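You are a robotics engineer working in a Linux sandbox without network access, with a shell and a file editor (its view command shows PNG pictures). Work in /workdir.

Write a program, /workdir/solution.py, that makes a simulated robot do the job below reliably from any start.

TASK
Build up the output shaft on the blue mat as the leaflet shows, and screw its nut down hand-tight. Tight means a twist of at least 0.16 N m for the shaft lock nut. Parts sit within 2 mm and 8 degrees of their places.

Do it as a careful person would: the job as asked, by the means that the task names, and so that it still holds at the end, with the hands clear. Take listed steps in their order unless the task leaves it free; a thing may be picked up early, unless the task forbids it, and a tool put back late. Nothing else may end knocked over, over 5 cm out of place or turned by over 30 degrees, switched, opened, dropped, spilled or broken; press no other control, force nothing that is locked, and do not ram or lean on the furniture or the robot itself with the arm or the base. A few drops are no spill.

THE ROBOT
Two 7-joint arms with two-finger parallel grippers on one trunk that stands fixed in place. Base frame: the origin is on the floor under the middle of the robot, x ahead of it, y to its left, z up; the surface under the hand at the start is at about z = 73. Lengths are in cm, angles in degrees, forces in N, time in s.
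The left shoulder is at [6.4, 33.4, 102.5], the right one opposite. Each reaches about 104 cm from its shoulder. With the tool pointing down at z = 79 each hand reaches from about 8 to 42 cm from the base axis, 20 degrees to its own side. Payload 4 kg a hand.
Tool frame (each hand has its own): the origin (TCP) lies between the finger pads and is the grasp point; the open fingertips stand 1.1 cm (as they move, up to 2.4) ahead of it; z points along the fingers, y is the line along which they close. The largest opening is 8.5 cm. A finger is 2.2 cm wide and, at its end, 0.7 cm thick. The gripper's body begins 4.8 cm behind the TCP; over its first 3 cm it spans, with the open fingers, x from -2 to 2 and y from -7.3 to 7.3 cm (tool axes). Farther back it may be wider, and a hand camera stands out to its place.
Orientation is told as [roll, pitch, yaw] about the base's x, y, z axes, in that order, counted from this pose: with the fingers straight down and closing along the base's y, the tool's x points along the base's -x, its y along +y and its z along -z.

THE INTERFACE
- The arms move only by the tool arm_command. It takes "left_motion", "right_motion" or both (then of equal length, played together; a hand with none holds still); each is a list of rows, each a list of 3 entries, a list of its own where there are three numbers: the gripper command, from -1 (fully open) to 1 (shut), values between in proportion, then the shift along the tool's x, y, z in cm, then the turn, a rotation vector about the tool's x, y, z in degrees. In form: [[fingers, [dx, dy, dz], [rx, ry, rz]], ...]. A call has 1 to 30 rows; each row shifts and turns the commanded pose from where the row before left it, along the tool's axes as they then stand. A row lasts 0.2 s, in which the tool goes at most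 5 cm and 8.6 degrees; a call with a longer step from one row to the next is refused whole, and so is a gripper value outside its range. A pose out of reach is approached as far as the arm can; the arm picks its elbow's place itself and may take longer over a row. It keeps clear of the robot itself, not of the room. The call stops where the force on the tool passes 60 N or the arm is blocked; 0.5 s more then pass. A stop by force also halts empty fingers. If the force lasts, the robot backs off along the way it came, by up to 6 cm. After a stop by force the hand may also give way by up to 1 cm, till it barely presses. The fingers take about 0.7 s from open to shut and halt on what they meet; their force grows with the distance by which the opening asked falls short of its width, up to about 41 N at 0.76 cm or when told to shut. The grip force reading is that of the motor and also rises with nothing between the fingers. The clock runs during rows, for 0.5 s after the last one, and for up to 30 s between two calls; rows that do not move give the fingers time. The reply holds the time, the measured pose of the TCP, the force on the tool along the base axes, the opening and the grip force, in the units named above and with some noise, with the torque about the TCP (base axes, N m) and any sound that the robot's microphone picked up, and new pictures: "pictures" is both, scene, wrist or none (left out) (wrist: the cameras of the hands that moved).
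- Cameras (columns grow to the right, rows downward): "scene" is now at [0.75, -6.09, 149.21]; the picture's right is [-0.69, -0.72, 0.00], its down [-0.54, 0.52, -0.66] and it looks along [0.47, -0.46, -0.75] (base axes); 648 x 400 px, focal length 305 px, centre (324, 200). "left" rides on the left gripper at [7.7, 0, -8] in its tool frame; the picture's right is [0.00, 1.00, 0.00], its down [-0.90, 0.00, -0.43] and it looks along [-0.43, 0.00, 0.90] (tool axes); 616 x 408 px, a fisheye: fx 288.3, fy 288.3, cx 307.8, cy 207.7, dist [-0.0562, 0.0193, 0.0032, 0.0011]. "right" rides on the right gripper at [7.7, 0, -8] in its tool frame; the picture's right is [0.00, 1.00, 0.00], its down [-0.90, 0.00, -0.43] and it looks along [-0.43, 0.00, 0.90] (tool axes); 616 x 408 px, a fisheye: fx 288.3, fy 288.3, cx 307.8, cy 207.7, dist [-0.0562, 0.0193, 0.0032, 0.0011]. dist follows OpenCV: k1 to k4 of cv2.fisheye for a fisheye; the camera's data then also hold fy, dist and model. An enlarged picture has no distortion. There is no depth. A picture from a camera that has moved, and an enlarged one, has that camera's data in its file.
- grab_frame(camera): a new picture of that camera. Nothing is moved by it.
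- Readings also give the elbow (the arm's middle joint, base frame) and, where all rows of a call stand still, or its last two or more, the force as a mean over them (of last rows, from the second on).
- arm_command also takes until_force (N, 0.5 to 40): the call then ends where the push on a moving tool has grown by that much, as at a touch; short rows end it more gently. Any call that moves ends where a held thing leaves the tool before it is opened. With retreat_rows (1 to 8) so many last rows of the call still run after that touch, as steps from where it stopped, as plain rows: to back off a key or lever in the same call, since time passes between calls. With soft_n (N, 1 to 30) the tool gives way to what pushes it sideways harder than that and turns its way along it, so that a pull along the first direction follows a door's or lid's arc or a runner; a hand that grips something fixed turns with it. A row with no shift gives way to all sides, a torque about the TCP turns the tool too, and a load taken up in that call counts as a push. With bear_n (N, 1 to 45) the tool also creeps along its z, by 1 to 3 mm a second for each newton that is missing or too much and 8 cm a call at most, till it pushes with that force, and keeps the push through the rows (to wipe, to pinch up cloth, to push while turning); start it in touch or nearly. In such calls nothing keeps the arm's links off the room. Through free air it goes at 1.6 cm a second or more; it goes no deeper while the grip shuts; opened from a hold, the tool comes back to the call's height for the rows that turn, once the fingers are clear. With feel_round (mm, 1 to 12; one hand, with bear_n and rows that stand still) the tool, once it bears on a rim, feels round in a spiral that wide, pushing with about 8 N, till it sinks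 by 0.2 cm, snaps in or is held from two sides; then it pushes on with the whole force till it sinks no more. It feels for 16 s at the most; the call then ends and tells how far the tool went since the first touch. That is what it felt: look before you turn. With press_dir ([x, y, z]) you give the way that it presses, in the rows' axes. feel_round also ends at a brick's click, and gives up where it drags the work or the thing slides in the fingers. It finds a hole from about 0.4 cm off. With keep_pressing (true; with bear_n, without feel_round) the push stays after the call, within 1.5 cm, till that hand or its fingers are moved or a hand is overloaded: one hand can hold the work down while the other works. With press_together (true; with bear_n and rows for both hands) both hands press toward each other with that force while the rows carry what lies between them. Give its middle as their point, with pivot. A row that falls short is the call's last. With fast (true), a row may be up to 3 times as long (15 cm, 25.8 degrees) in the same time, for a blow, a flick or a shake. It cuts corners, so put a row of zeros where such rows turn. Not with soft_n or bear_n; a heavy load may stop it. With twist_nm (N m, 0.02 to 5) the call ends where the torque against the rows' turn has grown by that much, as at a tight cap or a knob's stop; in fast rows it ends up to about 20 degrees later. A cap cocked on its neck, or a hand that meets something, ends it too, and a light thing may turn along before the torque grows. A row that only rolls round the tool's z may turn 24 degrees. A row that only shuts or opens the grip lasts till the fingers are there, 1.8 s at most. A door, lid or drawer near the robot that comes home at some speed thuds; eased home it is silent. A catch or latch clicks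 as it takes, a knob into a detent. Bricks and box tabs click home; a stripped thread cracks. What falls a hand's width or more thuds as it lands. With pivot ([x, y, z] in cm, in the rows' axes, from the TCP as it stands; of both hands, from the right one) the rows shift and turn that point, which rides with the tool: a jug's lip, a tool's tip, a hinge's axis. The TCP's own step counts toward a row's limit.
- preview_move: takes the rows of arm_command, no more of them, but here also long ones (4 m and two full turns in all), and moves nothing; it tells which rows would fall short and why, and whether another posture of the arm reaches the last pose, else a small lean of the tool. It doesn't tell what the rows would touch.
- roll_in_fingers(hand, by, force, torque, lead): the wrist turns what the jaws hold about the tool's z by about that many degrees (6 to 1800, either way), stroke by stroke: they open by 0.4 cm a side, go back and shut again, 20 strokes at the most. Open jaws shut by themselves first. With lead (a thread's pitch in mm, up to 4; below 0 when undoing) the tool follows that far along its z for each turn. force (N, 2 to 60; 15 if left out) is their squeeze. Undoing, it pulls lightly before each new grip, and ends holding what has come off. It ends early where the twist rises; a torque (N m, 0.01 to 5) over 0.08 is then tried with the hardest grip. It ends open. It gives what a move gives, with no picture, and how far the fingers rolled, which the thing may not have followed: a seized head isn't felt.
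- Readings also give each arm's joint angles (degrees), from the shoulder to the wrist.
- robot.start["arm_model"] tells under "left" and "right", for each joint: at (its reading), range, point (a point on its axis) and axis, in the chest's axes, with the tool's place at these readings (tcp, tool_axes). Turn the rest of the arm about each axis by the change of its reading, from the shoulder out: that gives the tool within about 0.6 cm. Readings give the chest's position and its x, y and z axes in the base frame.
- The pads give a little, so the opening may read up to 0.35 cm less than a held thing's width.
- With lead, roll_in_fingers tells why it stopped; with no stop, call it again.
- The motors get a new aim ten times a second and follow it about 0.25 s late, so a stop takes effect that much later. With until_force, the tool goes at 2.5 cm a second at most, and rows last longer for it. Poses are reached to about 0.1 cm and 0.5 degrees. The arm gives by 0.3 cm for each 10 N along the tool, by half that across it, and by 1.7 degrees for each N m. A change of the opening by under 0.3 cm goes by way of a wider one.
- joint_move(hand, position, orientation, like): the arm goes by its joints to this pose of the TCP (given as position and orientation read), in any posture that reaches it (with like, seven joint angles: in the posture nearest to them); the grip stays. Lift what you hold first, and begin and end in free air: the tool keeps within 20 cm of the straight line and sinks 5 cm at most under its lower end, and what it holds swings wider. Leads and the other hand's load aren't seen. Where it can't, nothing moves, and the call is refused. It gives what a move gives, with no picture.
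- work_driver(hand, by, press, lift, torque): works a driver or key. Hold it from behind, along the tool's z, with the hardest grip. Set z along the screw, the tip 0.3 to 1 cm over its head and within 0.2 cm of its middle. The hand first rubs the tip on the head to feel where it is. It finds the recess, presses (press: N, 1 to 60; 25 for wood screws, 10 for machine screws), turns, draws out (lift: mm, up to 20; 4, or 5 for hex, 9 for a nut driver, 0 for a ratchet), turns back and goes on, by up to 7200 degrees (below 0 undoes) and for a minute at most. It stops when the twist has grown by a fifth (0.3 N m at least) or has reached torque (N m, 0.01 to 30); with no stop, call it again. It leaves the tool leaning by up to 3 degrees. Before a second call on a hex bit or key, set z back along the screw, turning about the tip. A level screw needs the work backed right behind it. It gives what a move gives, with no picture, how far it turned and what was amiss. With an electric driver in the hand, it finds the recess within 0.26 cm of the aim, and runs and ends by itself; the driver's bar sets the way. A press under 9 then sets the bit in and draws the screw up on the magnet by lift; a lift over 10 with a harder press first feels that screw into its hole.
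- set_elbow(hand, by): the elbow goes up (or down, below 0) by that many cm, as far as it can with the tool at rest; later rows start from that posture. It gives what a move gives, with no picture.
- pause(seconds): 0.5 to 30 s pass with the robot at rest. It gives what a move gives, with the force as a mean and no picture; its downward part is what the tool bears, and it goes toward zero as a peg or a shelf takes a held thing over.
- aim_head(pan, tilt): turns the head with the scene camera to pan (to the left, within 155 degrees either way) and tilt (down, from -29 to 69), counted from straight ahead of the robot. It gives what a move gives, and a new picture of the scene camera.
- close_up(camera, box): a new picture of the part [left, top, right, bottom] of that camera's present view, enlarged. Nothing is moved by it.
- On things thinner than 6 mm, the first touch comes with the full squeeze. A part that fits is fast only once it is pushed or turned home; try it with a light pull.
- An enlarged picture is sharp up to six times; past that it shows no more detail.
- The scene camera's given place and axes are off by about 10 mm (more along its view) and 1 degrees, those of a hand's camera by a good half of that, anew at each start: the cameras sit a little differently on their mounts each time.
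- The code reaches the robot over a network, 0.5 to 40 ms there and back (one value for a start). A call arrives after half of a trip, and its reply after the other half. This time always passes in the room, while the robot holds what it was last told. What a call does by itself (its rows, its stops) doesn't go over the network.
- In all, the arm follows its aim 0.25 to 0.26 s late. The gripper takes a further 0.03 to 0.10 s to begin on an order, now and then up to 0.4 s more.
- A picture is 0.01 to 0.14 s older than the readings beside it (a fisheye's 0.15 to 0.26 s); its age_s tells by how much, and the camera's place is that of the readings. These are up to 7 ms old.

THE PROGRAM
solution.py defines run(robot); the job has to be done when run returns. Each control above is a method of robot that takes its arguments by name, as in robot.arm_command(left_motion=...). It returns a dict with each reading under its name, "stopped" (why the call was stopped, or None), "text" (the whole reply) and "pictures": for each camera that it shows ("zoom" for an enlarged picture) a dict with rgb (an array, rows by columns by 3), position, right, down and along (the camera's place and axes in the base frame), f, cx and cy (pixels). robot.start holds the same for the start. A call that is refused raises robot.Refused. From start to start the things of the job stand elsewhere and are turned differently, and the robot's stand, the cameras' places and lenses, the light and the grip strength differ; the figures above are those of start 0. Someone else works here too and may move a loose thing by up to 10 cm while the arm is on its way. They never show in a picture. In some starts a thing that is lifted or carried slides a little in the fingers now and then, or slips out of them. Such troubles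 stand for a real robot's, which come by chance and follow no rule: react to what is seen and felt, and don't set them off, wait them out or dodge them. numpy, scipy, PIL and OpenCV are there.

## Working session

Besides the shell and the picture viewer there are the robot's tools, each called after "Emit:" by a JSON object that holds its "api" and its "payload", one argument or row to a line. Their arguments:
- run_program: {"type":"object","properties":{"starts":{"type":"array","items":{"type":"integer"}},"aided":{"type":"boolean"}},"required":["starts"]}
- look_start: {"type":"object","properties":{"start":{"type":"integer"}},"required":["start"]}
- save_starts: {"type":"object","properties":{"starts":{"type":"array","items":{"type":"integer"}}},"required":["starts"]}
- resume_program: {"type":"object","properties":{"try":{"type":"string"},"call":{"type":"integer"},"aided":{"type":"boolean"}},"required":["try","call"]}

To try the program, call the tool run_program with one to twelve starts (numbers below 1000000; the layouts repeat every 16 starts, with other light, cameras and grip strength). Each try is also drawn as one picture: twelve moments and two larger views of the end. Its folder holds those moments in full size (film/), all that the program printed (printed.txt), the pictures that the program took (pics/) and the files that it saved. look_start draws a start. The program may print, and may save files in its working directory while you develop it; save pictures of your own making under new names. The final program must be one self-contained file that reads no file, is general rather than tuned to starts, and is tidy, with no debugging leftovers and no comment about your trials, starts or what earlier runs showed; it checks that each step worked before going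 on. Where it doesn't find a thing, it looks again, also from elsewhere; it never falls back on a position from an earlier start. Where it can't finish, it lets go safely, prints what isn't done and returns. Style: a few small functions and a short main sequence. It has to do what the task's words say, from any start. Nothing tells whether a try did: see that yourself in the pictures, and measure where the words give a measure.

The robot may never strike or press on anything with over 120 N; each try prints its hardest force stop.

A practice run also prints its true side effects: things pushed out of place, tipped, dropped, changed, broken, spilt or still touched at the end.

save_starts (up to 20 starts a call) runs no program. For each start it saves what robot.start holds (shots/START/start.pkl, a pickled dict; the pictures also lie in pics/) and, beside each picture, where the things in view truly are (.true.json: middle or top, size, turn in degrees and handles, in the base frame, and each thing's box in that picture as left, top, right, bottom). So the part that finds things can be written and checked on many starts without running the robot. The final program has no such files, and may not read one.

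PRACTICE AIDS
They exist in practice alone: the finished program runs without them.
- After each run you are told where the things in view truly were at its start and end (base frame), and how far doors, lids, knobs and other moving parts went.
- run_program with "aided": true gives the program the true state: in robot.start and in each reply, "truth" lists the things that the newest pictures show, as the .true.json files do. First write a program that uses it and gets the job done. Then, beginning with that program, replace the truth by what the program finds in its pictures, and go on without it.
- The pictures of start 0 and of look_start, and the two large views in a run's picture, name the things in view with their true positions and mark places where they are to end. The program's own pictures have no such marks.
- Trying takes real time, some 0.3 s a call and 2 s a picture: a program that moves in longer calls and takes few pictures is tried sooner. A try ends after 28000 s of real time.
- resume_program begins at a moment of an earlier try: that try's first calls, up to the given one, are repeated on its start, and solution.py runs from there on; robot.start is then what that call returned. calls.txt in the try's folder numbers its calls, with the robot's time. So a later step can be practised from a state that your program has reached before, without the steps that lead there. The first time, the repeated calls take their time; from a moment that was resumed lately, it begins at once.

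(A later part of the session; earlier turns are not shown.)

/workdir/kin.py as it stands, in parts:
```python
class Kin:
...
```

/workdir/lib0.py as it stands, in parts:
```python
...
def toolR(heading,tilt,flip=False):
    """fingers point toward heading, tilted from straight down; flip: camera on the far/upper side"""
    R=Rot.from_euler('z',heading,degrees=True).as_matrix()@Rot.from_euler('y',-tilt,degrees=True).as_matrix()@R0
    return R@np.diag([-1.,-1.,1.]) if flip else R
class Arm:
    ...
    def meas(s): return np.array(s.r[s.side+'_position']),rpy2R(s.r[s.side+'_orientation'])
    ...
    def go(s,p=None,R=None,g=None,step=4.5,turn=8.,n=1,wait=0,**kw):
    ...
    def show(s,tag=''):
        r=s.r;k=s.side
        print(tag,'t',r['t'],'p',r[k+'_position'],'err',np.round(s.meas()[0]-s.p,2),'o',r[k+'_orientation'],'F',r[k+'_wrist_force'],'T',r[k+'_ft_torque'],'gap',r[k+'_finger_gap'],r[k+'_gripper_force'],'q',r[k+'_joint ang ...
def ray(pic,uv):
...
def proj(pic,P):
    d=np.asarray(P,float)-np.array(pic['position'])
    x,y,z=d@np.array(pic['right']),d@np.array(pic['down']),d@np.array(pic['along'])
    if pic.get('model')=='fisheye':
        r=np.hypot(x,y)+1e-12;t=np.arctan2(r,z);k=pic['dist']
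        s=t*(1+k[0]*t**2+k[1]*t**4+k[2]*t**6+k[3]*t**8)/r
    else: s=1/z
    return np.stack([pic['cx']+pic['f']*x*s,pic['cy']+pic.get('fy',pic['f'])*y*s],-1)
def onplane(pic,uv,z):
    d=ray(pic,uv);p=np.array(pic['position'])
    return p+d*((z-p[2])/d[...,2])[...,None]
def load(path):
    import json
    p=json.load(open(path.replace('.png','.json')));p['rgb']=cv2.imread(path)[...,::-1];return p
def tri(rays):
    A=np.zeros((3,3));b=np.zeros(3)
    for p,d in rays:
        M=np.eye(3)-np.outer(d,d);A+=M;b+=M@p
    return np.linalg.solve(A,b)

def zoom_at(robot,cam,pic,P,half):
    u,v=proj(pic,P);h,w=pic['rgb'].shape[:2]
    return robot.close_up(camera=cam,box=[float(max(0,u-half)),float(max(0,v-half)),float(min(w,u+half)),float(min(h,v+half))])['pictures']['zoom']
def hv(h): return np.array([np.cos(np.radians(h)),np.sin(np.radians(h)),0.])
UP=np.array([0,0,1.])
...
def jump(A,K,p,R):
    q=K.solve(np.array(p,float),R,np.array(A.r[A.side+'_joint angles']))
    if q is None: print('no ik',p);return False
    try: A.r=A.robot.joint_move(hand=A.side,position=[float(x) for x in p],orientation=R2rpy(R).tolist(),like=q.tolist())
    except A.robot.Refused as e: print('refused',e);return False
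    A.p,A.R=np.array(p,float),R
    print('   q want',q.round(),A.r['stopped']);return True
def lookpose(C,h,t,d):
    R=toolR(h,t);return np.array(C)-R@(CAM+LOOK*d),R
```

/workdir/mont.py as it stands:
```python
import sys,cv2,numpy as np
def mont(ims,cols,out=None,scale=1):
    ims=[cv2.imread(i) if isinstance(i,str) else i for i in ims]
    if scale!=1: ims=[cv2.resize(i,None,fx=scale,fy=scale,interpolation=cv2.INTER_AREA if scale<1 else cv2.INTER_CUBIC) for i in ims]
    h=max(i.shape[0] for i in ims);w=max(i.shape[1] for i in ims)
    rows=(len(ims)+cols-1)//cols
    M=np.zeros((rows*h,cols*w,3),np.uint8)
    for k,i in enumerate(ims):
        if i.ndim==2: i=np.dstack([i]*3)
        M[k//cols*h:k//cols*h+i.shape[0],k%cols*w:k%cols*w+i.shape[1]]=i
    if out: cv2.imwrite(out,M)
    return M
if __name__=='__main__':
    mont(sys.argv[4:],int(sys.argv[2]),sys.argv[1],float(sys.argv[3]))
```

Emit:
{"api": "run_program", "payload": {
  "starts": [0],
  "aided": true
}}

```text
start 0: the program ran to its end; ended at 51 s after 45 calls; force stops 0; side effects: none; picture: runs/005_start0/film.png
truly, at the start (base frame, cm): shaft bearing cone middle [61.8, -34.3, 73.8], turned 142.0 degrees; bronze thrust ring middle [28.0, -70.6, 73.4], turned -176.0 degrees; needle cage middle [60.3, -19.9, 74.1], turned 5.0 degrees; red-marked gear middle [53.6, -39.2, 74.1], turned 154.0 degrees; brass synchro ring middle [25.9, -59.8, 73.4], turned -11.0 degrees; dark synchro hub middle [53.4, -25.3, 73.8], turned 172.0 degrees; grooved shift sleeve middle [36.8, -57.5, 73.8], turned 128.0 degrees; needle cage middle [40.4, -74.4, 74.1], turned -164.0 degrees; brass synchro ring middle [72.4, -32.8, 73.4], turned -133.0 degrees; blue-marked gear middle [36.1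, -44.7, 74.1], turned 10.0 degrees; wide black distance ring middle [66.8, -40.1, 73.4], turned 47.0 degrees; green-marked gear middle [29.2, -50.3, 73.7], turned -45.0 degrees; bright distance collar middle [34.3, -65.8, 73.5], turned 123.0 degrees; yellow-marked gear middle [44.9, -33.7, 73.7], turned -40.0 degrees; white-marked gear middle [65.9, -25.8, 73.7], turned 36.0 degrees; shaft bearing cone middle [42.9, -65.4, 73.8], turned 77.0 degrees
truly, at the end (base frame, cm): shaft bearing cone middle [61.8, -34.3, 73.8], turned 142.0 degrees; bronze thrust ring middle [28.0, -70.6, 73.4], turned -176.0 degrees; needle cage middle [60.3, -19.9, 74.1], turned 5.0 degrees; red-marked gear middle [53.6, -39.2, 74.1], turned 154.0 degrees; brass synchro ring middle [25.9, -59.8, 73.4], turned -11.0 degrees; dark synchro hub middle [53.4, -25.3, 73.8], turned 172.0 degrees; grooved shift sleeve middle [36.8, -57.5, 73.8], turned 128.0 degrees; needle cage middle [40.4, -74.4, 74.1], turned -164.0 degrees; brass synchro ring middle [72.4, -32.8, 73.4], turned -133.0 degrees; blue-marked gear middle [36.1, -44.7, 74.1], turned 10.0 degrees; wide black distance ring middle [66.8, -40.1, 73.4], turned 47.0 degrees; green-marked gear middle [29.2, -50.3, 73.7], turned -45.0 degrees; bright distance collar middle [34.3, -65.8, 73.5], turned 123.0 degrees; yellow-marked gear middle [44.9, -33.7, 73.7], turned -40.0 degrees; white-marked gear middle [65.9, -25.8, 73.7], turned 36.0 degrees; shaft bearing cone middle [42.9, -65.4, 73.8], turned 77.0 degrees
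2.4, 37.2, -11.0, 63.2, -27.6, 89.0, -74.0]
   q want [13. 26.  0. 77. 30. 80. 81.] None
 t 28.9 p [56.48, -37.19, 106.42] err [ 0.02 -0.02  0.03] o [0.1, -29.7, -80.1] F [0.7, 0.4, 0.1] T [-0.01, -0.03, -0.01] gap 8.51 0.1 q [12.0, 25.9, -1.1, 77.0, 30.6, 80.3, 80.8]
 t 29.9 p [56.48, -37.21, 106.41] err [ 0.02 -0.04  0.02] o [0.1, -29.7, -80.1] F [0.0, 0.1, -0.4] T [-0.03, 0.01, 0.01] gap 8.51 0.1 q [12.0, 25.9, -1.1, 77.0, 30.6, 80.3, 80.7]
   q want [  1.  55.  29.  22.  -3. 108.  85.] None
 t 33.1 p [66.87, -47.08, 105.64] err [-0.04  0.01 -0.09] o [0.1, -20.1, -110.1] F [0.2, -0.3, -0.8] T [0.01, -0.01, -0.02] gap 8.51 0.0 q [0.9, 54.3, 25.1, 22.5, -0.1, 107.8, 84.6]
 t 34.1 p [66.87, -47.05, 105.71] err [-0.04  0.04 -0.02] o [0.2, -20.1, -110.1] F [0.3, 0.3, 0.0] T [0.02, 0.0, 0.01] gap 8.51 0.0 q [1.0, 54.2, 25.1, 22.6, -0.1, 107.8, 84.6]
   q want [-24.  54.  -2.  20.   2. 106.  73.] None
 t 36.2 p [64.93, -58.54, 104.91] err [-0.04 -0.01  0.04] o [0.1, -0.1, -130.1] F [-0.7, -0.2, -0.5] T [0.02, 0.01, 0.02] gap 8.51 0.1 q [-23.8, 53.8, -2.0, 20.5, 1.8, 105.7, 73.0]
 t 37.2 p [64.94, -58.53, 104.86] err [-0.03  0.   -0.01] o [0.1, -0.1, -130.1] F [0.0, 0.2, 0.1] T [0.02, -0.03, 0.0] gap 8.51 0.1 q [-23.8, 53.8, -1.9, 20.5, 1.8, 105.6, 73.1]
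   q want [-34.  55. -17.  18.   5. 112. 115.] None
 t 40.2 p [61.08, -60.83, 105.63] err [ 0.03 -0.    0.01] o [0.1, 9.9, -90.0] F [0.5, 0.5, 0.4] T [-0.07, -0.04, 0.0] gap 8.51 0.1 q [-33.3, 54.9, -14.4, 18.7, 2.9, 111.4, 115.5]
 t 41.2 p [61.08, -60.82, 105.62] err [0.03 0.01 0.  ] o [0.0, 9.9, -90.1] F [0.3, -0.2, -0.3] T [-0.02, 0.04, 0.0] gap 8.51 0.0 q [-33.3, 54.9, -14.4, 18.7, 2.9, 111.4, 115.4]
   q want [-22.  38.  26.  53. -28.  82.  54.] None
 t 45.1 p [61.54, -63.17, 105.75] err [ 0.01 -0.05  0.01] o [-0.1, 15.0, -169.8] F [-0.1, 0.4, -0.3] T [0.02, -0.03, 0.02] gap 8.51 0.0 q [-23.6, 38.4, 23.4, 53.0, -26.2, 81.9, 53.0]
 t 46.1 p [61.56, -63.15, 105.7] err [ 0.03 -0.03 -0.04] o [-0.1, 14.9, -169.8] F [-0.7, 1.3, 0.3] T [0.0, 0.0, 0.03] gap 8.51 0.0 q [-23.5, 38.4, 23.4, 53.0, -26.2, 81.9, 53.0]
   q want [ -5.  40.  49.  58. -27.  78.  -6.] None
 t 49.9 p [61.36, -63.63, 105.74] err [ 0.   -0.05 -0.  ] o [0.0, 15.0, 130.2] F [1.1, 0.2, 0.0] T [0.05, 0.0, -0.02] gap 8.51 0.1 q [-6.1, 39.2, 44.9, 57.7, -24.7, 77.2, -7.2]
 t 50.9 p [61.37, -63.61, 105.73] err [ 0.01 -0.03 -0.01] o [0.0, 15.0, 130.2] F [-0.1, 0.2, -0.4] T [0.0, -0.01, -0.01] gap 8.51 0.0 q [-6.1, 39.2, 44.9, 57.7, -24.7, 77.2, -7.2]
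```

```bash
cd /workdir; head -20 runs/005_start0/printed.txt; P=runs/005_start0/pics; python3 mont.py v/a.png 4 0.6 $(ls $P/*zoom.png)
```

```text
   q want [ -29.   39.    9.   49.   -6.   92. -134.] None
 t 4.4 p [55.04, -64.26, 104.86] err [-0.01  0.   -0.01] o [0.2, 0.2, 10.0] F [-0.7, -0.2, 0.0] T [0.02, -0.05, 0.0] gap 8.51 0.0 q [-28.2, 39.7, 10.9, 48.8, -6.9, 92.3, -133.6]
 t 5.4 p [55.04, -64.27, 104.87] err [-0.01 -0.01 -0.  ] o [0.1, 0.2, 10.0] F [-0.5, 0.6, 0.4] T [-0.04, -0.01, 0.0] gap 8.51 0.1 q [-28.2, 39.6, 11.0, 48.9, -6.9, 92.2, -133.6]
   q want [ -37.   45.   -9.   39.    6.   96. -109.] None
 t 7.5 p [56.39, -67.13, 104.87] err [ 0.01 -0.01 -0.  ] o [0.0, 0.1, 40.2] F [-0.3, 0.1, -0.2] T [0.0, 0.02, 0.01] gap 8.51 0.1 q [-36.4, 45.0, -6.7, 38.9, 4.8, 96.3, -107.7]
 t 8.5 p [56.38, -67.12, 104.89] err [0.   0.   0.02] o [0.0, 0.1, 40.1] F [-0.3, -1.1, -0.3] T [-0.02, -0.02, -0.01] gap 8.51 0.0 q [-36.3, 45.0, -6.6, 38.8, 4.8, 96.4, -107.7]
no ik [ 58.97263077 -74.97451461 106.7531228 ]
   q want [ -76.   18.  -23.   90.  -17.   63. -109.] None
 t 11.7 p [40.81, -66.78, 105.48] err [-0.03 -0.01  0.05] o [-0.3, -25.0, 10.2] F [0.0, -0.4, 0.1] T [-0.01, -0.01, 0.02] gap 8.51 0.1 q [-72.3, 17.8, -18.4, 90.0, -19.0, 63.3, -107.4]
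 t 12.7 p [40.83, -66.78, 105.44] err [-0.01 -0.01  0.01] o [-0.3, -24.9, 10.3] F [0.1, -0.2, 0.9] T [0.03, 0.01, -0.02] gap 8.51 0.1 q [-72.3, 17.9, -18.4, 89.9, -18.9, 63.3, -107.5]
   q want [-99.  -8. -23. 122. -42.  57. -93.] None
 t 14.9 p [30.55, -57.88, 105.48] err [-0.07 -0.04  0.01] o [-0.1, -35.2, -9.8] F [-0.4, -0.2, 0.4] T [0.0, 0.02, 0.0] gap 8.51 0.1 q [-94.3, -7.6, -18.8, 122.5, -42.3, 56.4, -92.9]
 t 15.9 p [30.58, -57.88, 105.47] err [-0.04 -0.04 -0.  ] o [0.0, -35.2, -9.8] F [-0.2, 0.8, 0.5] T [-0.02, 0.01, 0.0] gap 8.51 0.1 q [-94.3, -7.5, -18.8, 122.4, -42.2, 56.4, -93.0]
   q want [-82.  37. -10.  63. -28.  89. -74.] None
 t 19.4 p [34.27, -78.64, 105.45] err [-0.02  0.01 -0.02] o [-0.1, -35.3, 30.2] F [0.0, -0.2, 0.1] T [0.02, 0.01, -0.03] gap 8.51 0.0 q [-82.4, 37.3, -11.0, 63.1, -27.6, 89.0, -74.0]
 t 20.4 p [34.26, -78.62, 105.48] err [-0.03  0.03  0.01] o [-0.1, -35.2, 30.2] F [0.8, -0.4, -0.6] T [-0.03, 0.0, 0.01] gap 8.51 0.0 q [-82.4, 37.2, -11.0, 63.2, -27.6, 89.0, -74.0]
   q want [13. 26.  0. 77. 30. 80. 81.] None
 t 28.9 p [56.48, -37.19, 106.42] err [ 0.02 -0.02  0.03] o [0.1, -29.7, -80.1] F [0.7, 0.4, 0.1] T [-0.01, -0.03, -0.01] gap 8.51 0.1 q [12.0, 25.9, -1.1, 77.0, 30.6, 80.3, 80.8]
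 t 29.9 p [56.48, -37.21, 106.41] err [ 0.02 -0.04  0.02] o [0.1, -29.7, -80.1] F [0.0, 0.1, -0.4] T [-0.03, 0.01, 0.01] gap 8.51 0.1 q [12.0, 25.9, -1.1, 77.0, 30.6, 80.3, 80.7]
   q want [  1.  55.  29.  22.  -3. 108.  85.] None
```

View /workdir/v/a.png

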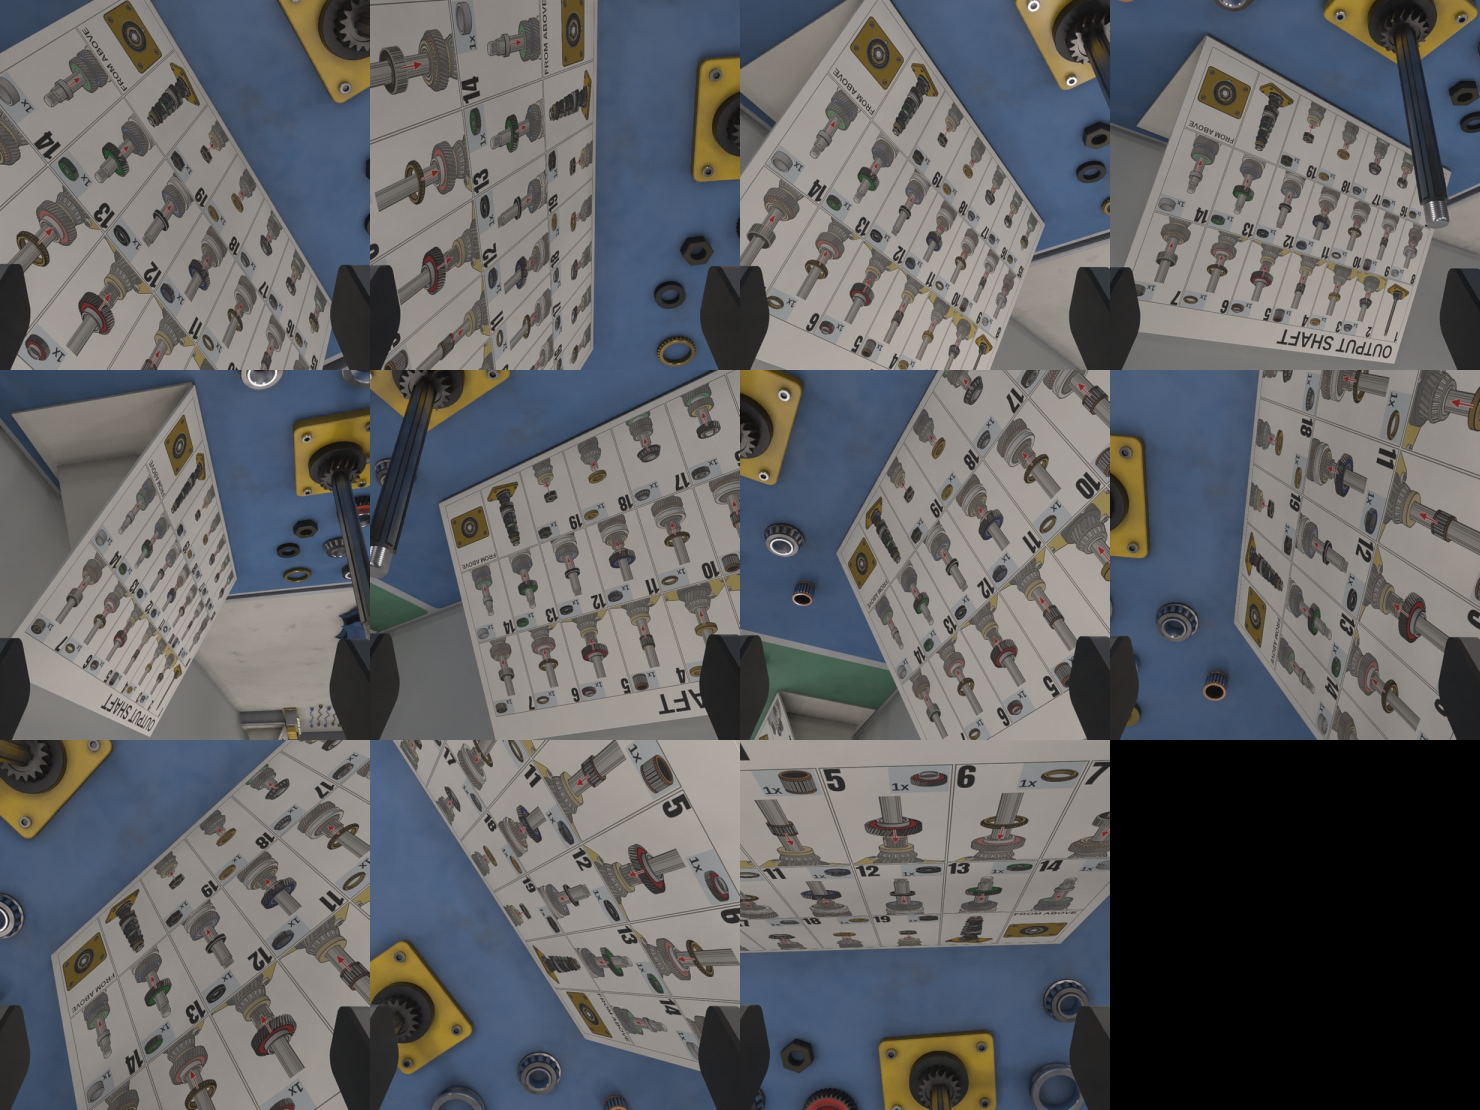

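```bash
cd /workdir; cat > t_ba.py <<'E'
from lib0 import *
import glob,sys,time
from scipy.optimize import least_squares
np.set_printoptions(suppress=True,precision=3,linewidth=200)
kind=sys.argv[1]
pics=[load(f) for f in sorted(glob.glob(f'runs/005_start0/pics/*{kind}.png')) if '000_' not in f]
sift=cv2.SIFT_create()
def axes(p): return np.array([p['right'],p['down'],p['along']]).T
F=[sift.detectAndCompute(cv2.cvtColor(np.ascontiguousarray(p['rgb']),cv2.COLOR_RGB2GRAY),None) for p in pics]
def match(da,db):
    m=cv2.BFMatcher().knnMatch(da,db,k=2);return np.array([(a.queryIdx,a.trainIdx) for a,b in m if a.distance<.7*b.distance]).reshape(-1,2)
def mid(pa,da,pb,db):
    n=np.cross(da,db);n2=(n*n).sum(1);w=pb-pa
    ta=(np.cross(w,db)*n).sum(1)/n2;tb=(np.cross(w,da)*n).sum(1)/n2
    return (pa+ta[:,None]*da+pb+tb[:,None]*db)/2,(w*n).sum(1)/np.sqrt(n2)
P=[]
for i in range(len(pics)):
  for j in range(i):
    m=match(F[i][1],F[j][1])
    if len(m)<5: continue
    a=ray(pics[i],[F[i][0][k].pt for k in m[:,0]]);b=ray(pics[j],[F[j][0][k].pt for k in m[:,1]])
    X,e=mid(np.array(pics[i]['position']),a,np.array(pics[j]['position']),b)
    P.append(X[(abs(e)<1)&(X[:,2]>75)&(X[:,2]<105)&(np.hypot(X[:,0]-60,X[:,1]+63)<25)])
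P=np.vstack(P);k=np.ones(len(P),bool)
for _ in range(8):
    c=P[k].mean(0);n=np.linalg.svd(P[k]-c,full_matrices=False)[2][2];d=(P-c)@n;k=abs(d)<2.5*np.median(abs(d))*1.5
n*=np.sign(n[2]);print(len(P),c,n,d[k].std())
ex=np.cross(UP,n);ex/=np.linalg.norm(ex);ey=np.cross(n,ex)
res=0.05
g=np.stack(np.meshgrid(np.arange(-25,25,res),np.arange(20,-18,-res)),-1);G=c+g[...,:1]*ex+g[...,1:]*ey
R=[];ims=[]
for p in pics:
    uv=proj(p,G).astype(np.float32);im=cv2.remap(cv2.cvtColor(np.ascontiguousarray(p['rgb']),cv2.COLOR_RGB2GRAY),uv[...,0],uv[...,1],cv2.INTER_CUBIC);ims.append(im)
    kp,de=sift.detectAndCompute(im,None);xy=np.array([k.pt for k in kp]);X=c+(-25+xy[:,:1]*res)*ex+(20-xy[:,1:]*res)*ey
    d=X-p['position'];R.append((X,d/np.linalg.norm(d,axis=1,keepdims=True)@axes(p),de))
from mont import mont;mont(ims[:6],3,'v/a.png',.6)
I=[];J=[];DA=[];DB=[]
for i in range(len(pics)):
  for j in range(i):
    m=match(R[i][2],R[j][2]);m=m[np.linalg.norm(R[i][0][m[:,0]]-R[j][0][m[:,1]],axis=1)<2.5]
    I+=[i]*len(m);J+=[j]*len(m);DA.append(R[i][1][m[:,0]]);DB.append(R[j][1][m[:,1]])
I=np.array(I);J=np.array(J);DA=np.vstack(DA);DB=np.vstack(DB);print(len(I))
AX=np.array([axes(p) for p in pics]);PS=np.array([p['position'] for p in pics])
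def resid(x):
    Rc=Rot.from_rotvec(x[3:6]/57.3).as_matrix();A=AX@Rc;O=PS+AX@x[:3]
    if len(x)>10: O=O+x[10:].reshape(-1,6)[:,:3];A=Rot.from_rotvec(x[10:].reshape(-1,6)[:,3:]/57.3).as_matrix()@A
    nn=n+x[6]*ex+x[7]*ey;cc=c+x[8]*n
    def hit(K,D):
        d=np.einsum('nij,nj->ni',A[K],D*[1,1,1+x[9]]);return O[K]+d*(((cc-O[K])@nn)/(d@nn))[:,None]
    e=hit(I,DA)-hit(J,DB)
    return np.r_[(e@ex),(e@ey),x[9]*W,x[10:]*0.3]
for W in (1e4,0):
    s=least_squares(resid,np.zeros(10),loss='soft_l1',f_scale=.03);s=least_squares(resid,s.x,loss='cauchy',f_scale=.03);print(s.x,np.median(abs(s.fun)))
W=1e4
s=least_squares(resid,np.r_[s.x,np.zeros(6*len(pics))],loss='cauchy',f_scale=.03);print(s.x[:10],np.median(abs(s.fun)));print(s.x[10:].reshape(-1,6))
E
python3 t_ba.py right; python3 t_ba.py zoom
```

```text
2076 [ 68.554 -64.002  90.802] [-0.581  0.642  0.5  ] 0.22881156114377876
11802
[-0.008  0.132 -0.401  0.003  0.73  -0.276  0.002 -0.001  0.068  0.   ] 0.033347087104268584
[-0.009  0.123 -0.385 -0.015  0.73  -0.273  0.002 -0.     0.071  0.003] 0.03299605671895013
[-0.249  0.971 31.137 -0.062  0.667 -0.298  0.311 -0.239  6.715  0.   ] 7.043793244764731e-07
[[ -1.239   0.253   1.446   0.     -0.      0.   ]
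 [ -1.288  -0.022   1.416  -0.      0.     -0.   ]
 [  5.319   1.475  -3.785  -0.      0.     -0.   ]
 [ 13.211  -2.106  -6.581  -0.      0.     -0.   ]
 [ 11.381   7.407  -6.623  -0.     -0.     -0.   ]
 [  1.329 -10.601  -5.915   0.     -0.      0.   ]
 [ -1.994  -3.937  -2.805   0.     -0.      0.   ]
 [ -0.25    0.363   1.459   0.      0.     -0.   ]
 [ -0.601   0.825   1.544  -0.     -0.      0.   ]
 [  0.015  -0.018   1.649  -0.     -0.      0.   ]
 [ -0.489  -0.609   1.622  -0.     -0.      0.   ]]
2817 [ 63.307 -66.226  87.644] [-0.579  0.644  0.5  ] 0.1827117720810443
23033
[-0.024  0.127 -0.417  0.069  0.649 -0.324  0.006  0.     0.037 -0.   ] 0.028061633779627112
[-0.025  0.127 -0.415  0.069  0.651 -0.327  0.006 -0.     0.036 -0.002] 0.028185441950729032
[-0.628  2.596 29.348  0.043  0.588 -0.287  0.44  -0.157  6.339  0.   ] 2.607636793470575e-07
[[ -3.339   0.673   2.101   0.     -0.      0.   ]
 [ -3.407  -0.02    2.067  -0.      0.     -0.   ]
 [  4.241   2.062  -3.212  -0.     -0.      0.   ]
 [ 12.688  -1.701  -5.907  -0.      0.     -0.   ]
 [ 10.515   8.279  -5.949  -0.     -0.     -0.   ]
 [  0.462 -10.901  -5.305  -0.     -0.      0.   ]
 [ -3.02   -4.037  -2.251   0.      0.      0.   ]
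 [ -0.851   0.81    2.111  -0.     -0.      0.   ]
 [ -1.558   2.071   2.351   0.      0.     -0.   ]
 [ -0.009   0.001   2.559  -0.     -0.      0.   ]
 [ -1.298  -1.663   2.532  -0.     -0.      0.   ]]
```

View /workdir/v/a.png

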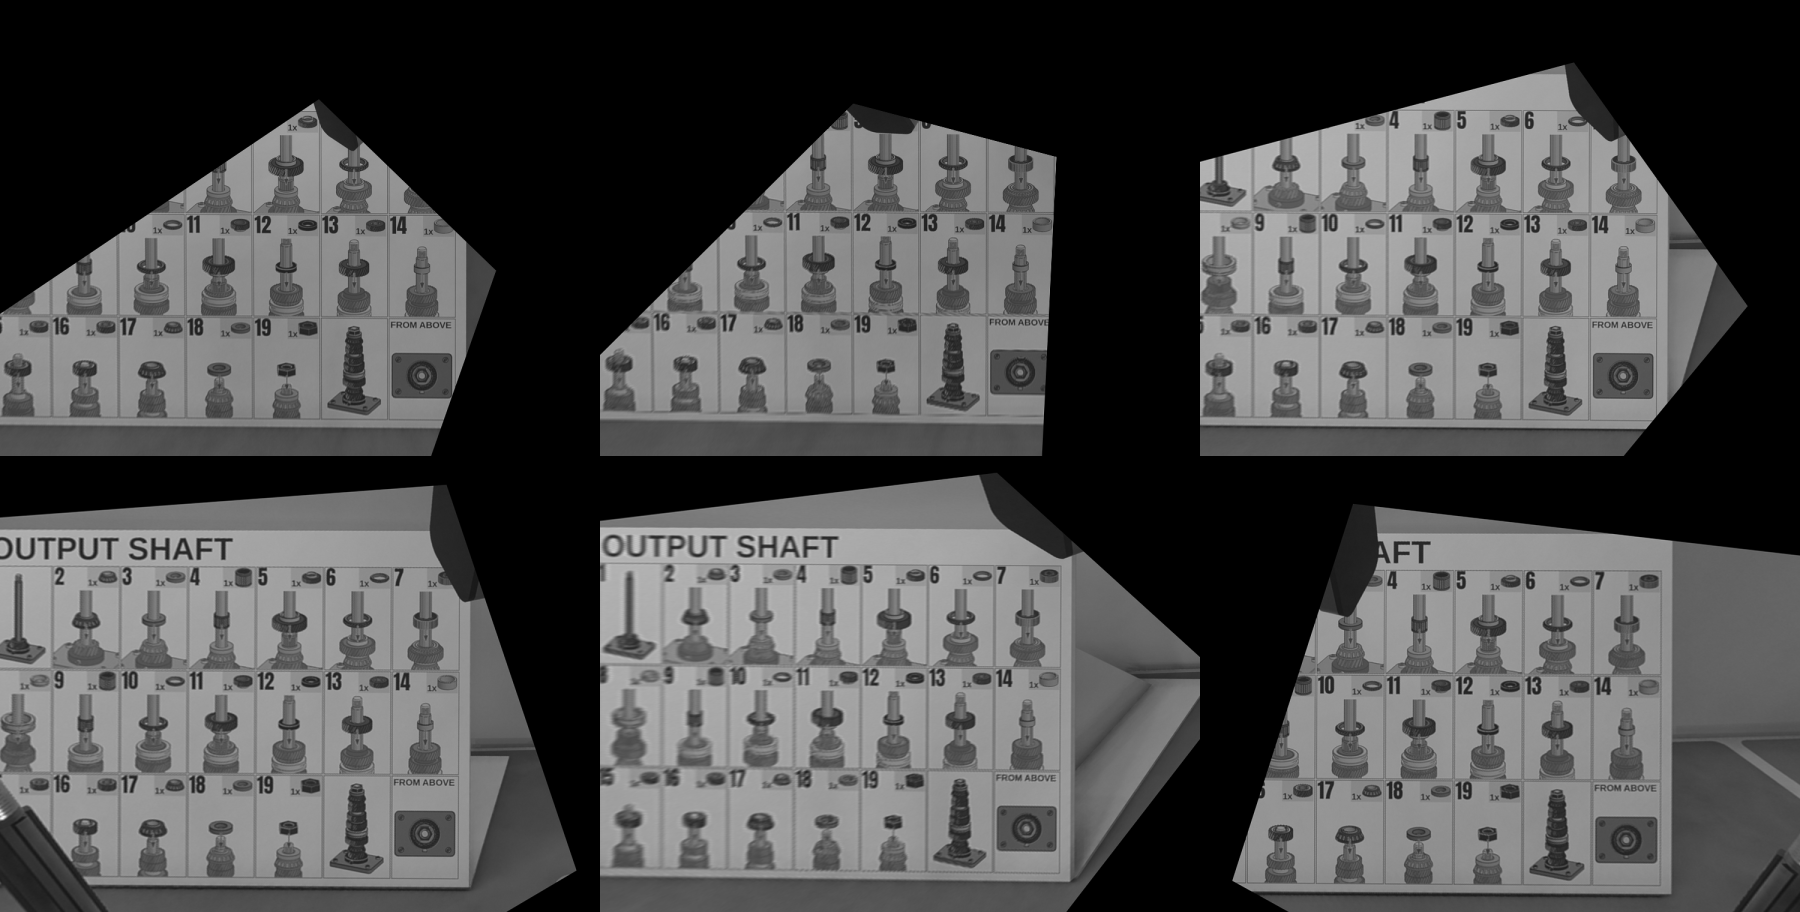

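```bash
cd /workdir; python3 - <<'E'
s=open('t_ba.py').read()
s=s.replace("kind=sys.argv[1]","kind=sys.argv[1];off=float(sys.argv[2])")
s=s.replace("sift=cv2.SIFT_create()","sift=cv2.SIFT_create(enable_precise_upscale=True,nfeatures=0,nOctaveLayers=3,contrastThreshold=.04,edgeThreshold=10,sigma=1.6)\nfor p in pics: p['cx']-=off;p['cy']-=off")
s=s.replace("return np.r_[(e@ex),(e@ey),x[9]*W,x[10:]*0.3]","sc=30/np.linalg.norm(hit(I,DA)-O[I],axis=1)\n    return np.r_[(e@ex)*sc,(e@ey)*sc,x[9]*W,x[10:]*1.0]")
s=s.replace("I=np.array(I)","sel=slice(None,None,3);I=np.array(I)").replace("print(len(I))","I,J,DA,DB=I[sel],J[sel],DA[sel],DB[sel];print(len(I))")
open('t_ba.py','w').write(s)
E
python3 t_ba.py right 0.5; python3 t_ba.py zoom 0.5; python3 - <<'E'
import json,glob,numpy as np
f=sorted(glob.glob('/workdir/runs/005_start0/pics/0*[1-9]_*.json'))
for x in f[:8]:
    d=json.load(open(x));print(x[-14:],d['position'],d['right'],d['along'],d['f'],d['cx'],d['cy'])
E
```

```text
2152 [ 68.338 -64.016  90.612] [-0.582  0.642  0.499] 0.21298259359926533
4008
[-0.002  0.124 -0.452  0.092  0.616 -0.21   0.001  0.     0.04   0.   ] 0.030439236216381654
[-0.004  0.115 -0.424  0.074  0.618 -0.218  0.     0.001  0.043  0.003] 0.030306447529451806
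[ 0.003  0.133 -0.605  0.022  0.612 -0.32   0.002  0.001  0.102  0.002] 0.01860758074573957
[[ 0.025 -0.002 -0.006 -0.001  0.032 -0.009]
 [ 0.047 -0.015 -0.004  0.004  0.067  0.004]
 [ 0.002  0.003 -0.013  0.015  0.011 -0.024]
 [-0.05   0.03  -0.013 -0.014 -0.023 -0.008]
 [ 0.003  0.003 -0.017  0.015  0.004  0.025]
 [ 0.015  0.003  0.026 -0.072  0.005 -0.02 ]
 [-0.037 -0.027  0.043 -0.023  0.001  0.017]
 [-0.     0.013  0.001 -0.008  0.009  0.008]
 [-0.011  0.005 -0.026  0.003  0.029  0.041]
 [ 0.007 -0.004  0.031 -0.008 -0.03   0.014]
 [-0.018 -0.008  0.022  0.002 -0.041 -0.017]]
2576 [ 63.428 -66.074  87.618] [-0.58   0.643  0.5  ] 0.18078511159290594
7175
[-0.016  0.125 -0.509  0.102  0.598 -0.294  0.004  0.     0.023 -0.   ] 0.022155115877944775
[-0.017  0.125 -0.515  0.102  0.601 -0.297  0.004  0.     0.021 -0.002] 0.022100137781607746
[ 0.013  0.126 -0.58   0.067  0.551 -0.293  0.003  0.     0.052 -0.   ] 0.006355033917313843
[[ 0.011 -0.011 -0.011  0.005 -0.015  0.005]
 [ 0.039 -0.006 -0.009 -0.014  0.026  0.005]
 [ 0.001 -0.002 -0.023 -0.     0.007 -0.009]
 [-0.026  0.02  -0.002  0.012 -0.006 -0.007]
 [ 0.006  0.015 -0.014  0.002  0.008  0.011]
 [ 0.006  0.007  0.087 -0.01   0.007 -0.007]
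 [-0.018 -0.02   0.071 -0.019 -0.007 -0.007]
 [ 0.001  0.002  0.022  0.01   0.007  0.002]
 [-0.008  0.01   0.005 -0.004  0.025  0.003]
 [ 0.006 -0.009  0.015 -0.02  -0.009  0.01 ]
 [-0.008 -0.004 -0.005  0.001 -0.     0.003]]
005_right.json [47.43, -65.62, 113.01] [-0.1727, 0.9849, 0.0031] [0.4219, 0.0768, -0.9033] 288.3 307.8 207.7
/006_zoom.json [47.43, -65.62, 113.01] [-0.1727, 0.9849, 0.0031] [0.4219, 0.0768, -0.9033] 713.5 309.8 306.2
009_right.json [50.42, -72.06, 113.01] [-0.6439, 0.7651, -0.0002] [0.3299, 0.2774, -0.9024] 288.3 307.8 207.7
014_right.json [30.61, -68.59, 109.59] [-0.1764, 0.9843, -0.0029] [0.7597, 0.1342, -0.6362] 288.3 307.8 207.7
/015_zoom.json [30.62, -68.59, 109.59] [-0.1764, 0.9843, -0.003] [0.7597, 0.1342, -0.6362] 713.5 307.8 309.6
018_right.json [19.83, -56.02, 107.7] [0.1704, 0.9854, 0.0008] [0.8597, -0.1483, -0.4888] 288.3 307.8 207.7
/019_zoom.json [19.83, -56.02, 107.7] [0.1704, 0.9854, 0.0008] [0.8597, -0.1483, -0.4888] 712.7 309.2 312.0
023_right.json [24.79, -84.12, 107.7] [-0.5015, 0.8652, -0.0012] [0.7557, 0.4374, -0.4875] 288.3 307.8 207.7
```

```bash
cd /workdir; cat >> lib0.py <<'E'
def fix(p,x=(-0.016,0.125,-0.509,0.102,0.598,-0.294)):
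    p=dict(p);A=np.array([p['right'],p['down'],p['along']]).T
    p['position']=np.array(p['position'])+A@np.array(x[:3]);A=A@Rot.from_rotvec(np.radians(x[3:6])).as_matrix()
    p['right'],p['down'],p['along']=A.T;p['cx']-=.5;p['cy']-=.5;return p
def tipz(g): return 1.1+np.sqrt(5.75**2-(g/2-.55)**2)-4.4
def gv(gap): return float(np.clip(1-2*gap/8.5,-1,1))
E
cat > body.py <<'E'
def run(robot):
    A=Arm(robot,'right');K=Kin(robot.start,'right');S=np.array([48.1,-50.7,0]);H=-44
    L=Arm(robot,'left');L.go([35,15,112])
    for h,t,d in ((0,0,16),(60,0,16),(0,20,16),(60,20,16)):
        p,R=lookpose(S+UP*95,h,t,d)
        jump(A,K,p,R);A.r=robot.pause(seconds=0.5);A.show()
        pic=robot.grab_frame(camera='right')['pictures']['right']
        zoom_at(robot,'right',pic,S+UP*94.5,51)
    # touch the mat with the leaning finger corner
    R=toolR(0,42);P=np.array([42.,-42.,73.])
    jump(A,K,P+UP*30-hv(0)*3,R);A.go(g=gv(4),wait=3)
    off=R@[1.1,0,tipz(4)]
    A.go(P-off+UP*1.5);A.show('above')
    A.go(P-off-UP*1.0,step=.1,until_force=3);A.show('touch');print(A.r['text']);print('corner',A.meas()[0]+off)
    A.r=robot.pause(seconds=0.5);A.show();print('corner',A.meas()[0]+off)
    robot.close_up(camera='right',box=[208,200,408,400])
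    pic=robot.start['pictures']['scene'];zoom_at(robot,'scene',pic,P,50)
    A.go(P-off+UP*30);A.show()
E
cat lib0.py kin.py body.py > solution.py
```

```text
(no output)
```

Emit:
{"api": "run_program", "payload": {
  "starts": [0],
  "aided": true
}}

```text
start 0: the program crashed; ended at 24 s after 20 calls; force stops 0; side effects: none; picture: runs/006_start0/film.png
truly, at the start (base frame, cm): shaft bearing cone middle [61.8, -34.3, 73.8], turned 142.0 degrees; bronze thrust ring middle [28.0, -70.6, 73.4], turned -176.0 degrees; needle cage middle [60.3, -19.9, 74.1], turned 5.0 degrees; red-marked gear middle [53.6, -39.2, 74.1], turned 154.0 degrees; brass synchro ring middle [25.9, -59.8, 73.4], turned -11.0 degrees; dark synchro hub middle [53.4, -25.3, 73.8], turned 172.0 degrees; grooved shift sleeve middle [36.8, -57.5, 73.8], turned 128.0 degrees; needle cage middle [40.4, -74.4, 74.1], turned -164.0 degrees; brass synchro ring middle [72.4, -32.8, 73.4], turned -133.0 degrees; blue-marked gear middle [36.1, -44.7, 74.1], turned 10.0 degrees; wide black distance ring middle [66.8, -40.1, 73.4], turned 47.0 degrees; green-marked gear middle [29.2, -50.3, 73.7], turned -45.0 degrees; bright distance collar middle [34.3, -65.8, 73.5], turned 123.0 degrees; yellow-marked gear middle [44.9, -33.7, 73.7], turned -40.0 degrees; white-marked gear middle [65.9, -25.8, 73.7], turned 36.0 degrees; shaft bearing cone middle [42.9, -65.4, 73.8], turned 77.0 degrees
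truly, at the end (base frame, cm): shaft bearing cone middle [61.8, -34.3, 73.8], turned 142.0 degrees; bronze thrust ring middle [28.0, -70.6, 73.4], turned -176.0 degrees; needle cage middle [60.3, -19.9, 74.1], turned 5.0 degrees; red-marked gear middle [53.6, -39.2, 74.1], turned 154.0 degrees; brass synchro ring middle [25.9, -59.8, 73.4], turned -11.0 degrees; dark synchro hub middle [53.4, -25.3, 73.8], turned 172.0 degrees; grooved shift sleeve middle [36.8, -57.5, 73.8], turned 128.0 degrees; needle cage middle [40.4, -74.4, 74.1], turned -164.0 degrees; brass synchro ring middle [72.4, -32.8, 73.4], turned -133.0 degrees; blue-marked gear middle [36.1, -44.7, 74.1], turned 10.0 degrees; wide black distance ring middle [66.8, -40.1, 73.4], turned 47.0 degrees; green-marked gear middle [29.2, -50.3, 73.7], turned -45.0 degrees; bright distance collar middle [34.3, -65.8, 73.5], turned 123.0 degrees; yellow-marked gear middle [44.9, -33.7, 73.7], turned -40.0 degrees; white-marked gear middle [65.9, -25.8, 73.7], turned 36.0 degrees; shaft bearing cone middle [42.9, -65.4, 73.8], turned 77.0 degrees
   q want [  11.   29.   54.   85.  -23.   78. -136.] None
 t 4.3 p [48.91, -50.7, 101.44] err [0.01 0.   0.  ] o [0.0, 0.2, 0.2] F [-0.2, -0.1, -1.2] T [0.01, -0.01, 0.01] gap 8.51 0.0 q [11.0, 28.7, 53.5, 84.9, -23.1, 78.2, -135.9]
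   q want [-12.  22.  14.  85.  -5.  73. -93.] None
 t 8.4 p [48.52, -50.0, 101.42] err [ 0.02  0.01 -0.02] o [-0.1, 0.0, 60.0] F [-0.6, -0.4, -0.3] T [-0.03, 0.0, 0.01] gap 8.51 0.1 q [-11.3, 22.0, 15.6, 85.5, -6.0, 73.3, -92.5]
   q want [  -1.    9.   35.  108.  -22.   50. -133.] None
 t 12.2 p [46.65, -50.7, 101.37] err [-0.    0.    0.05] o [0.1, -20.0, 0.1] F [0.4, 0.1, -0.9] T [0.03, 0.03, 0.01] gap 8.51 0.0 q [-3.7, 9.3, 31.6, 107.5, -21.2, 49.7, -133.9]
   q want [-36.  23.   3.  88. -22.  74. -74.] None
 t 17.0 p [47.35, -51.94, 101.3] err [-0.03  0.01 -0.02] o [-0.2, -20.2, 59.9] F [-0.5, 0.1, -0.1] T [0.01, 0.04, -0.03] gap 8.51 0.0 q [-34.4, 22.5, 5.6, 88.0, -23.0, 74.2, -73.2]
   q want [-72. -17. -25. 138. -60.  43. -93.] None
SHORT , -80.9, 33.6, -69.3]
right_elbow: [5.2, -26.05, 143.93]
right hand out of reach, approached as far as the arm can: row 2 (row 2: joint 4 at its end (1 is at the shoulder); short by 2.9 cm and 0.0 degrees)
right joints allow a turn about the tool's z of: [100.0, -240.0]
chest position: [0.0, -0.0, 102.46]
chest axes: [[1.0, 0.0, 0.0], [0.0, 1.0, 0.0], [0.0, 0.0, 1.0]]
head pan, tilt: [-43.8, 48.9]
Traceback (most recent call last):
  File "solution.py", line 143, in run
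    A.go(P-off+UP*1.5);A.show('above')
    ~~~~^^^^^^^^^^^^^^
  File "solution.py", line 35, in go
    if np.linalg.norm(s.meas()[0]-p)>1.0: print('SHORT',s.r['text'][-400:]); raise RuntimeError('short')
                                                                             ^^^^^^^^^^^^^^^^^^^^^^^^^^^
RuntimeError: short
```

```bash
cd /workdir; P=runs/006_start0/pics; ls $P | grep png; python3 mont.py v/a.png 3 1 $(ls $P/*zoom.png)
```

```text
000_left.png
000_right.png
000_scene.png
004_right.png
005_zoom.png
009_right.png
010_zoom.png
013_right.png
014_zoom.png
018_right.png
019_zoom.png
```

View /workdir/v/a.png

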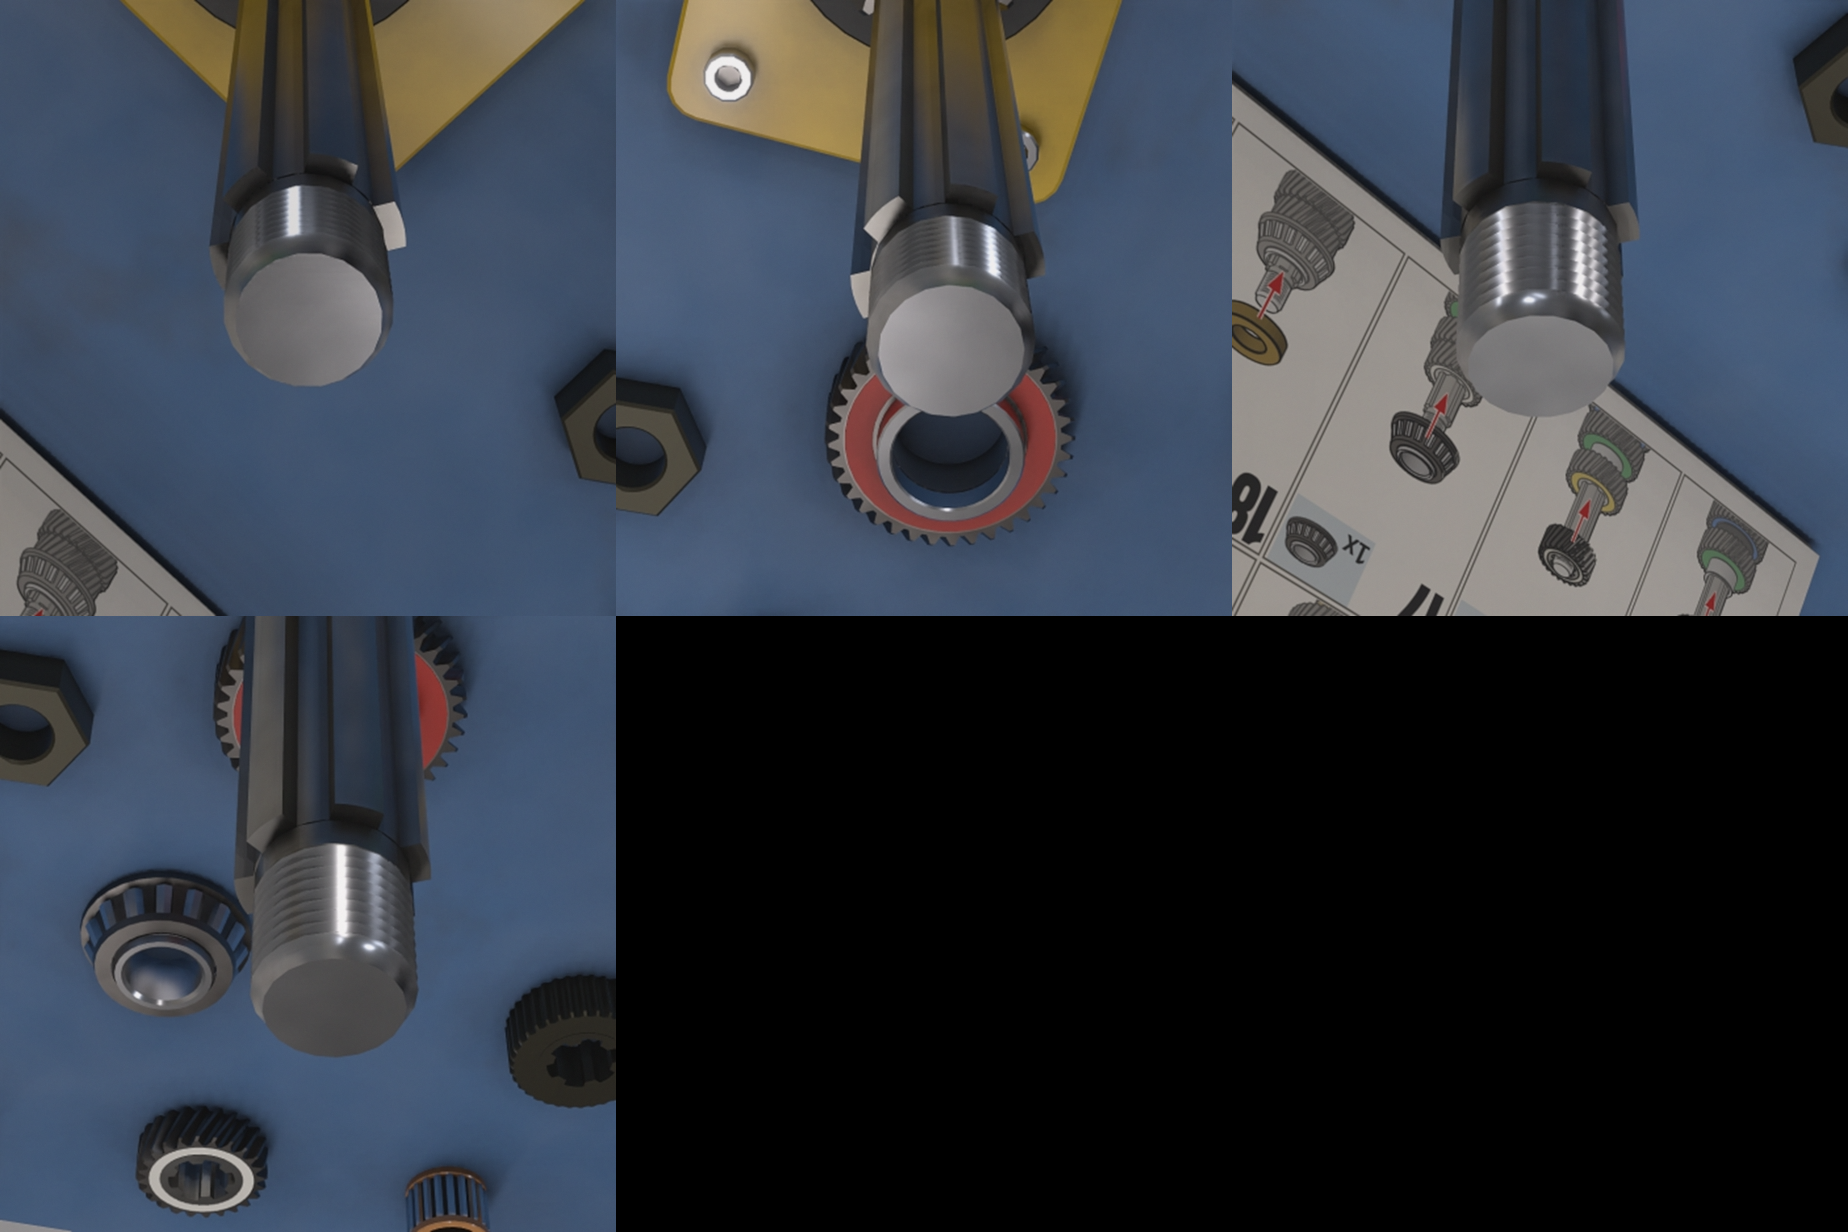

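```bash
cd /workdir; python3 - <<'E'
from lib0 import *
import glob
np.set_printoptions(suppress=True,precision=3,linewidth=200)
Z=[fix(load(f)) for f in sorted(glob.glob('runs/006_start0/pics/*zoom.png'))]
uv=[(309,319),(951-616,351),(1541-1232,366),(335,1007-616)]
rays=[(z['position'],ray(z,u)) for z,u in zip(Z,uv)];T=tri(rays);print(T,[proj(z,T) for z in Z])
print('disc r',np.linalg.norm(onplane(Z[0],(237,319),T[2])-onplane(Z[0],(381,319),T[2]))/2)
# spline corners (outer, lower)
for a,b in (((305,156),(1540-1232,162)),((357,166),(1591-1232,175))):
    P=tri([(Z[0]['position'],ray(Z[0],a)),(Z[2]['position'],ray(Z[2],b))]);d=P-T;print(P,np.hypot(*d[:2]),np.degrees(np.arctan2(d[1],d[0])))
for u in ((400,205),(405,245),(265,166),(228,198),(375,208),(388,248)):
    P=onplane(Z[0],u,P[2]);d=P-T;print(u,np.hypot(*d[:2]),np.degrees(np.arctan2(d[1],d[0])))
# ortho views of base
def ortho(p,c,z,half,res=0.02):
    g=np.stack(np.meshgrid(np.arange(-half,half,res),np.arange(half,-half,-res)),-1)+c[:2]
    uv=proj(p,np.dstack([g,np.full(g.shape[:2],z)])).astype(np.float32)
    return cv2.remap(np.ascontiguousarray(p['rgb'][...,::-1]),uv[...,0],uv[...,1],cv2.INTER_CUBIC)
F=[fix(load(f)) for f in sorted(glob.glob('runs/006_start0/pics/*right.png'))[1:]]
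from mont import mont
mont([ortho(f,T,74.0,8,.04) for f in F],4,'v/a.png')
E
```

```text
[ 47.716 -50.537  95.776] [array([309.165, 318.612]), array([335.042, 350.698]), array([308.972, 365.899]), array([334.689, 391.559])]
disc r 0.6704917731737401
[ 46.778 -50.561  93.911] 0.9379659617634328 -178.53661014669618
[ 46.836 -50.052  94.035] 1.004822208424724 151.15191958442432
(400, 205) 1.040224676738621 116.61426362830093
(405, 245) 0.9968705630353405 91.64889157832913
(265, 166) 0.9757447469790492 -153.37570293519374
(228, 198) 0.9669577733041959 -123.03650333975811
(375, 208) 0.8033108628514941 122.48174312790518
(388, 248) 0.8234018895510924 89.5871456213236
```

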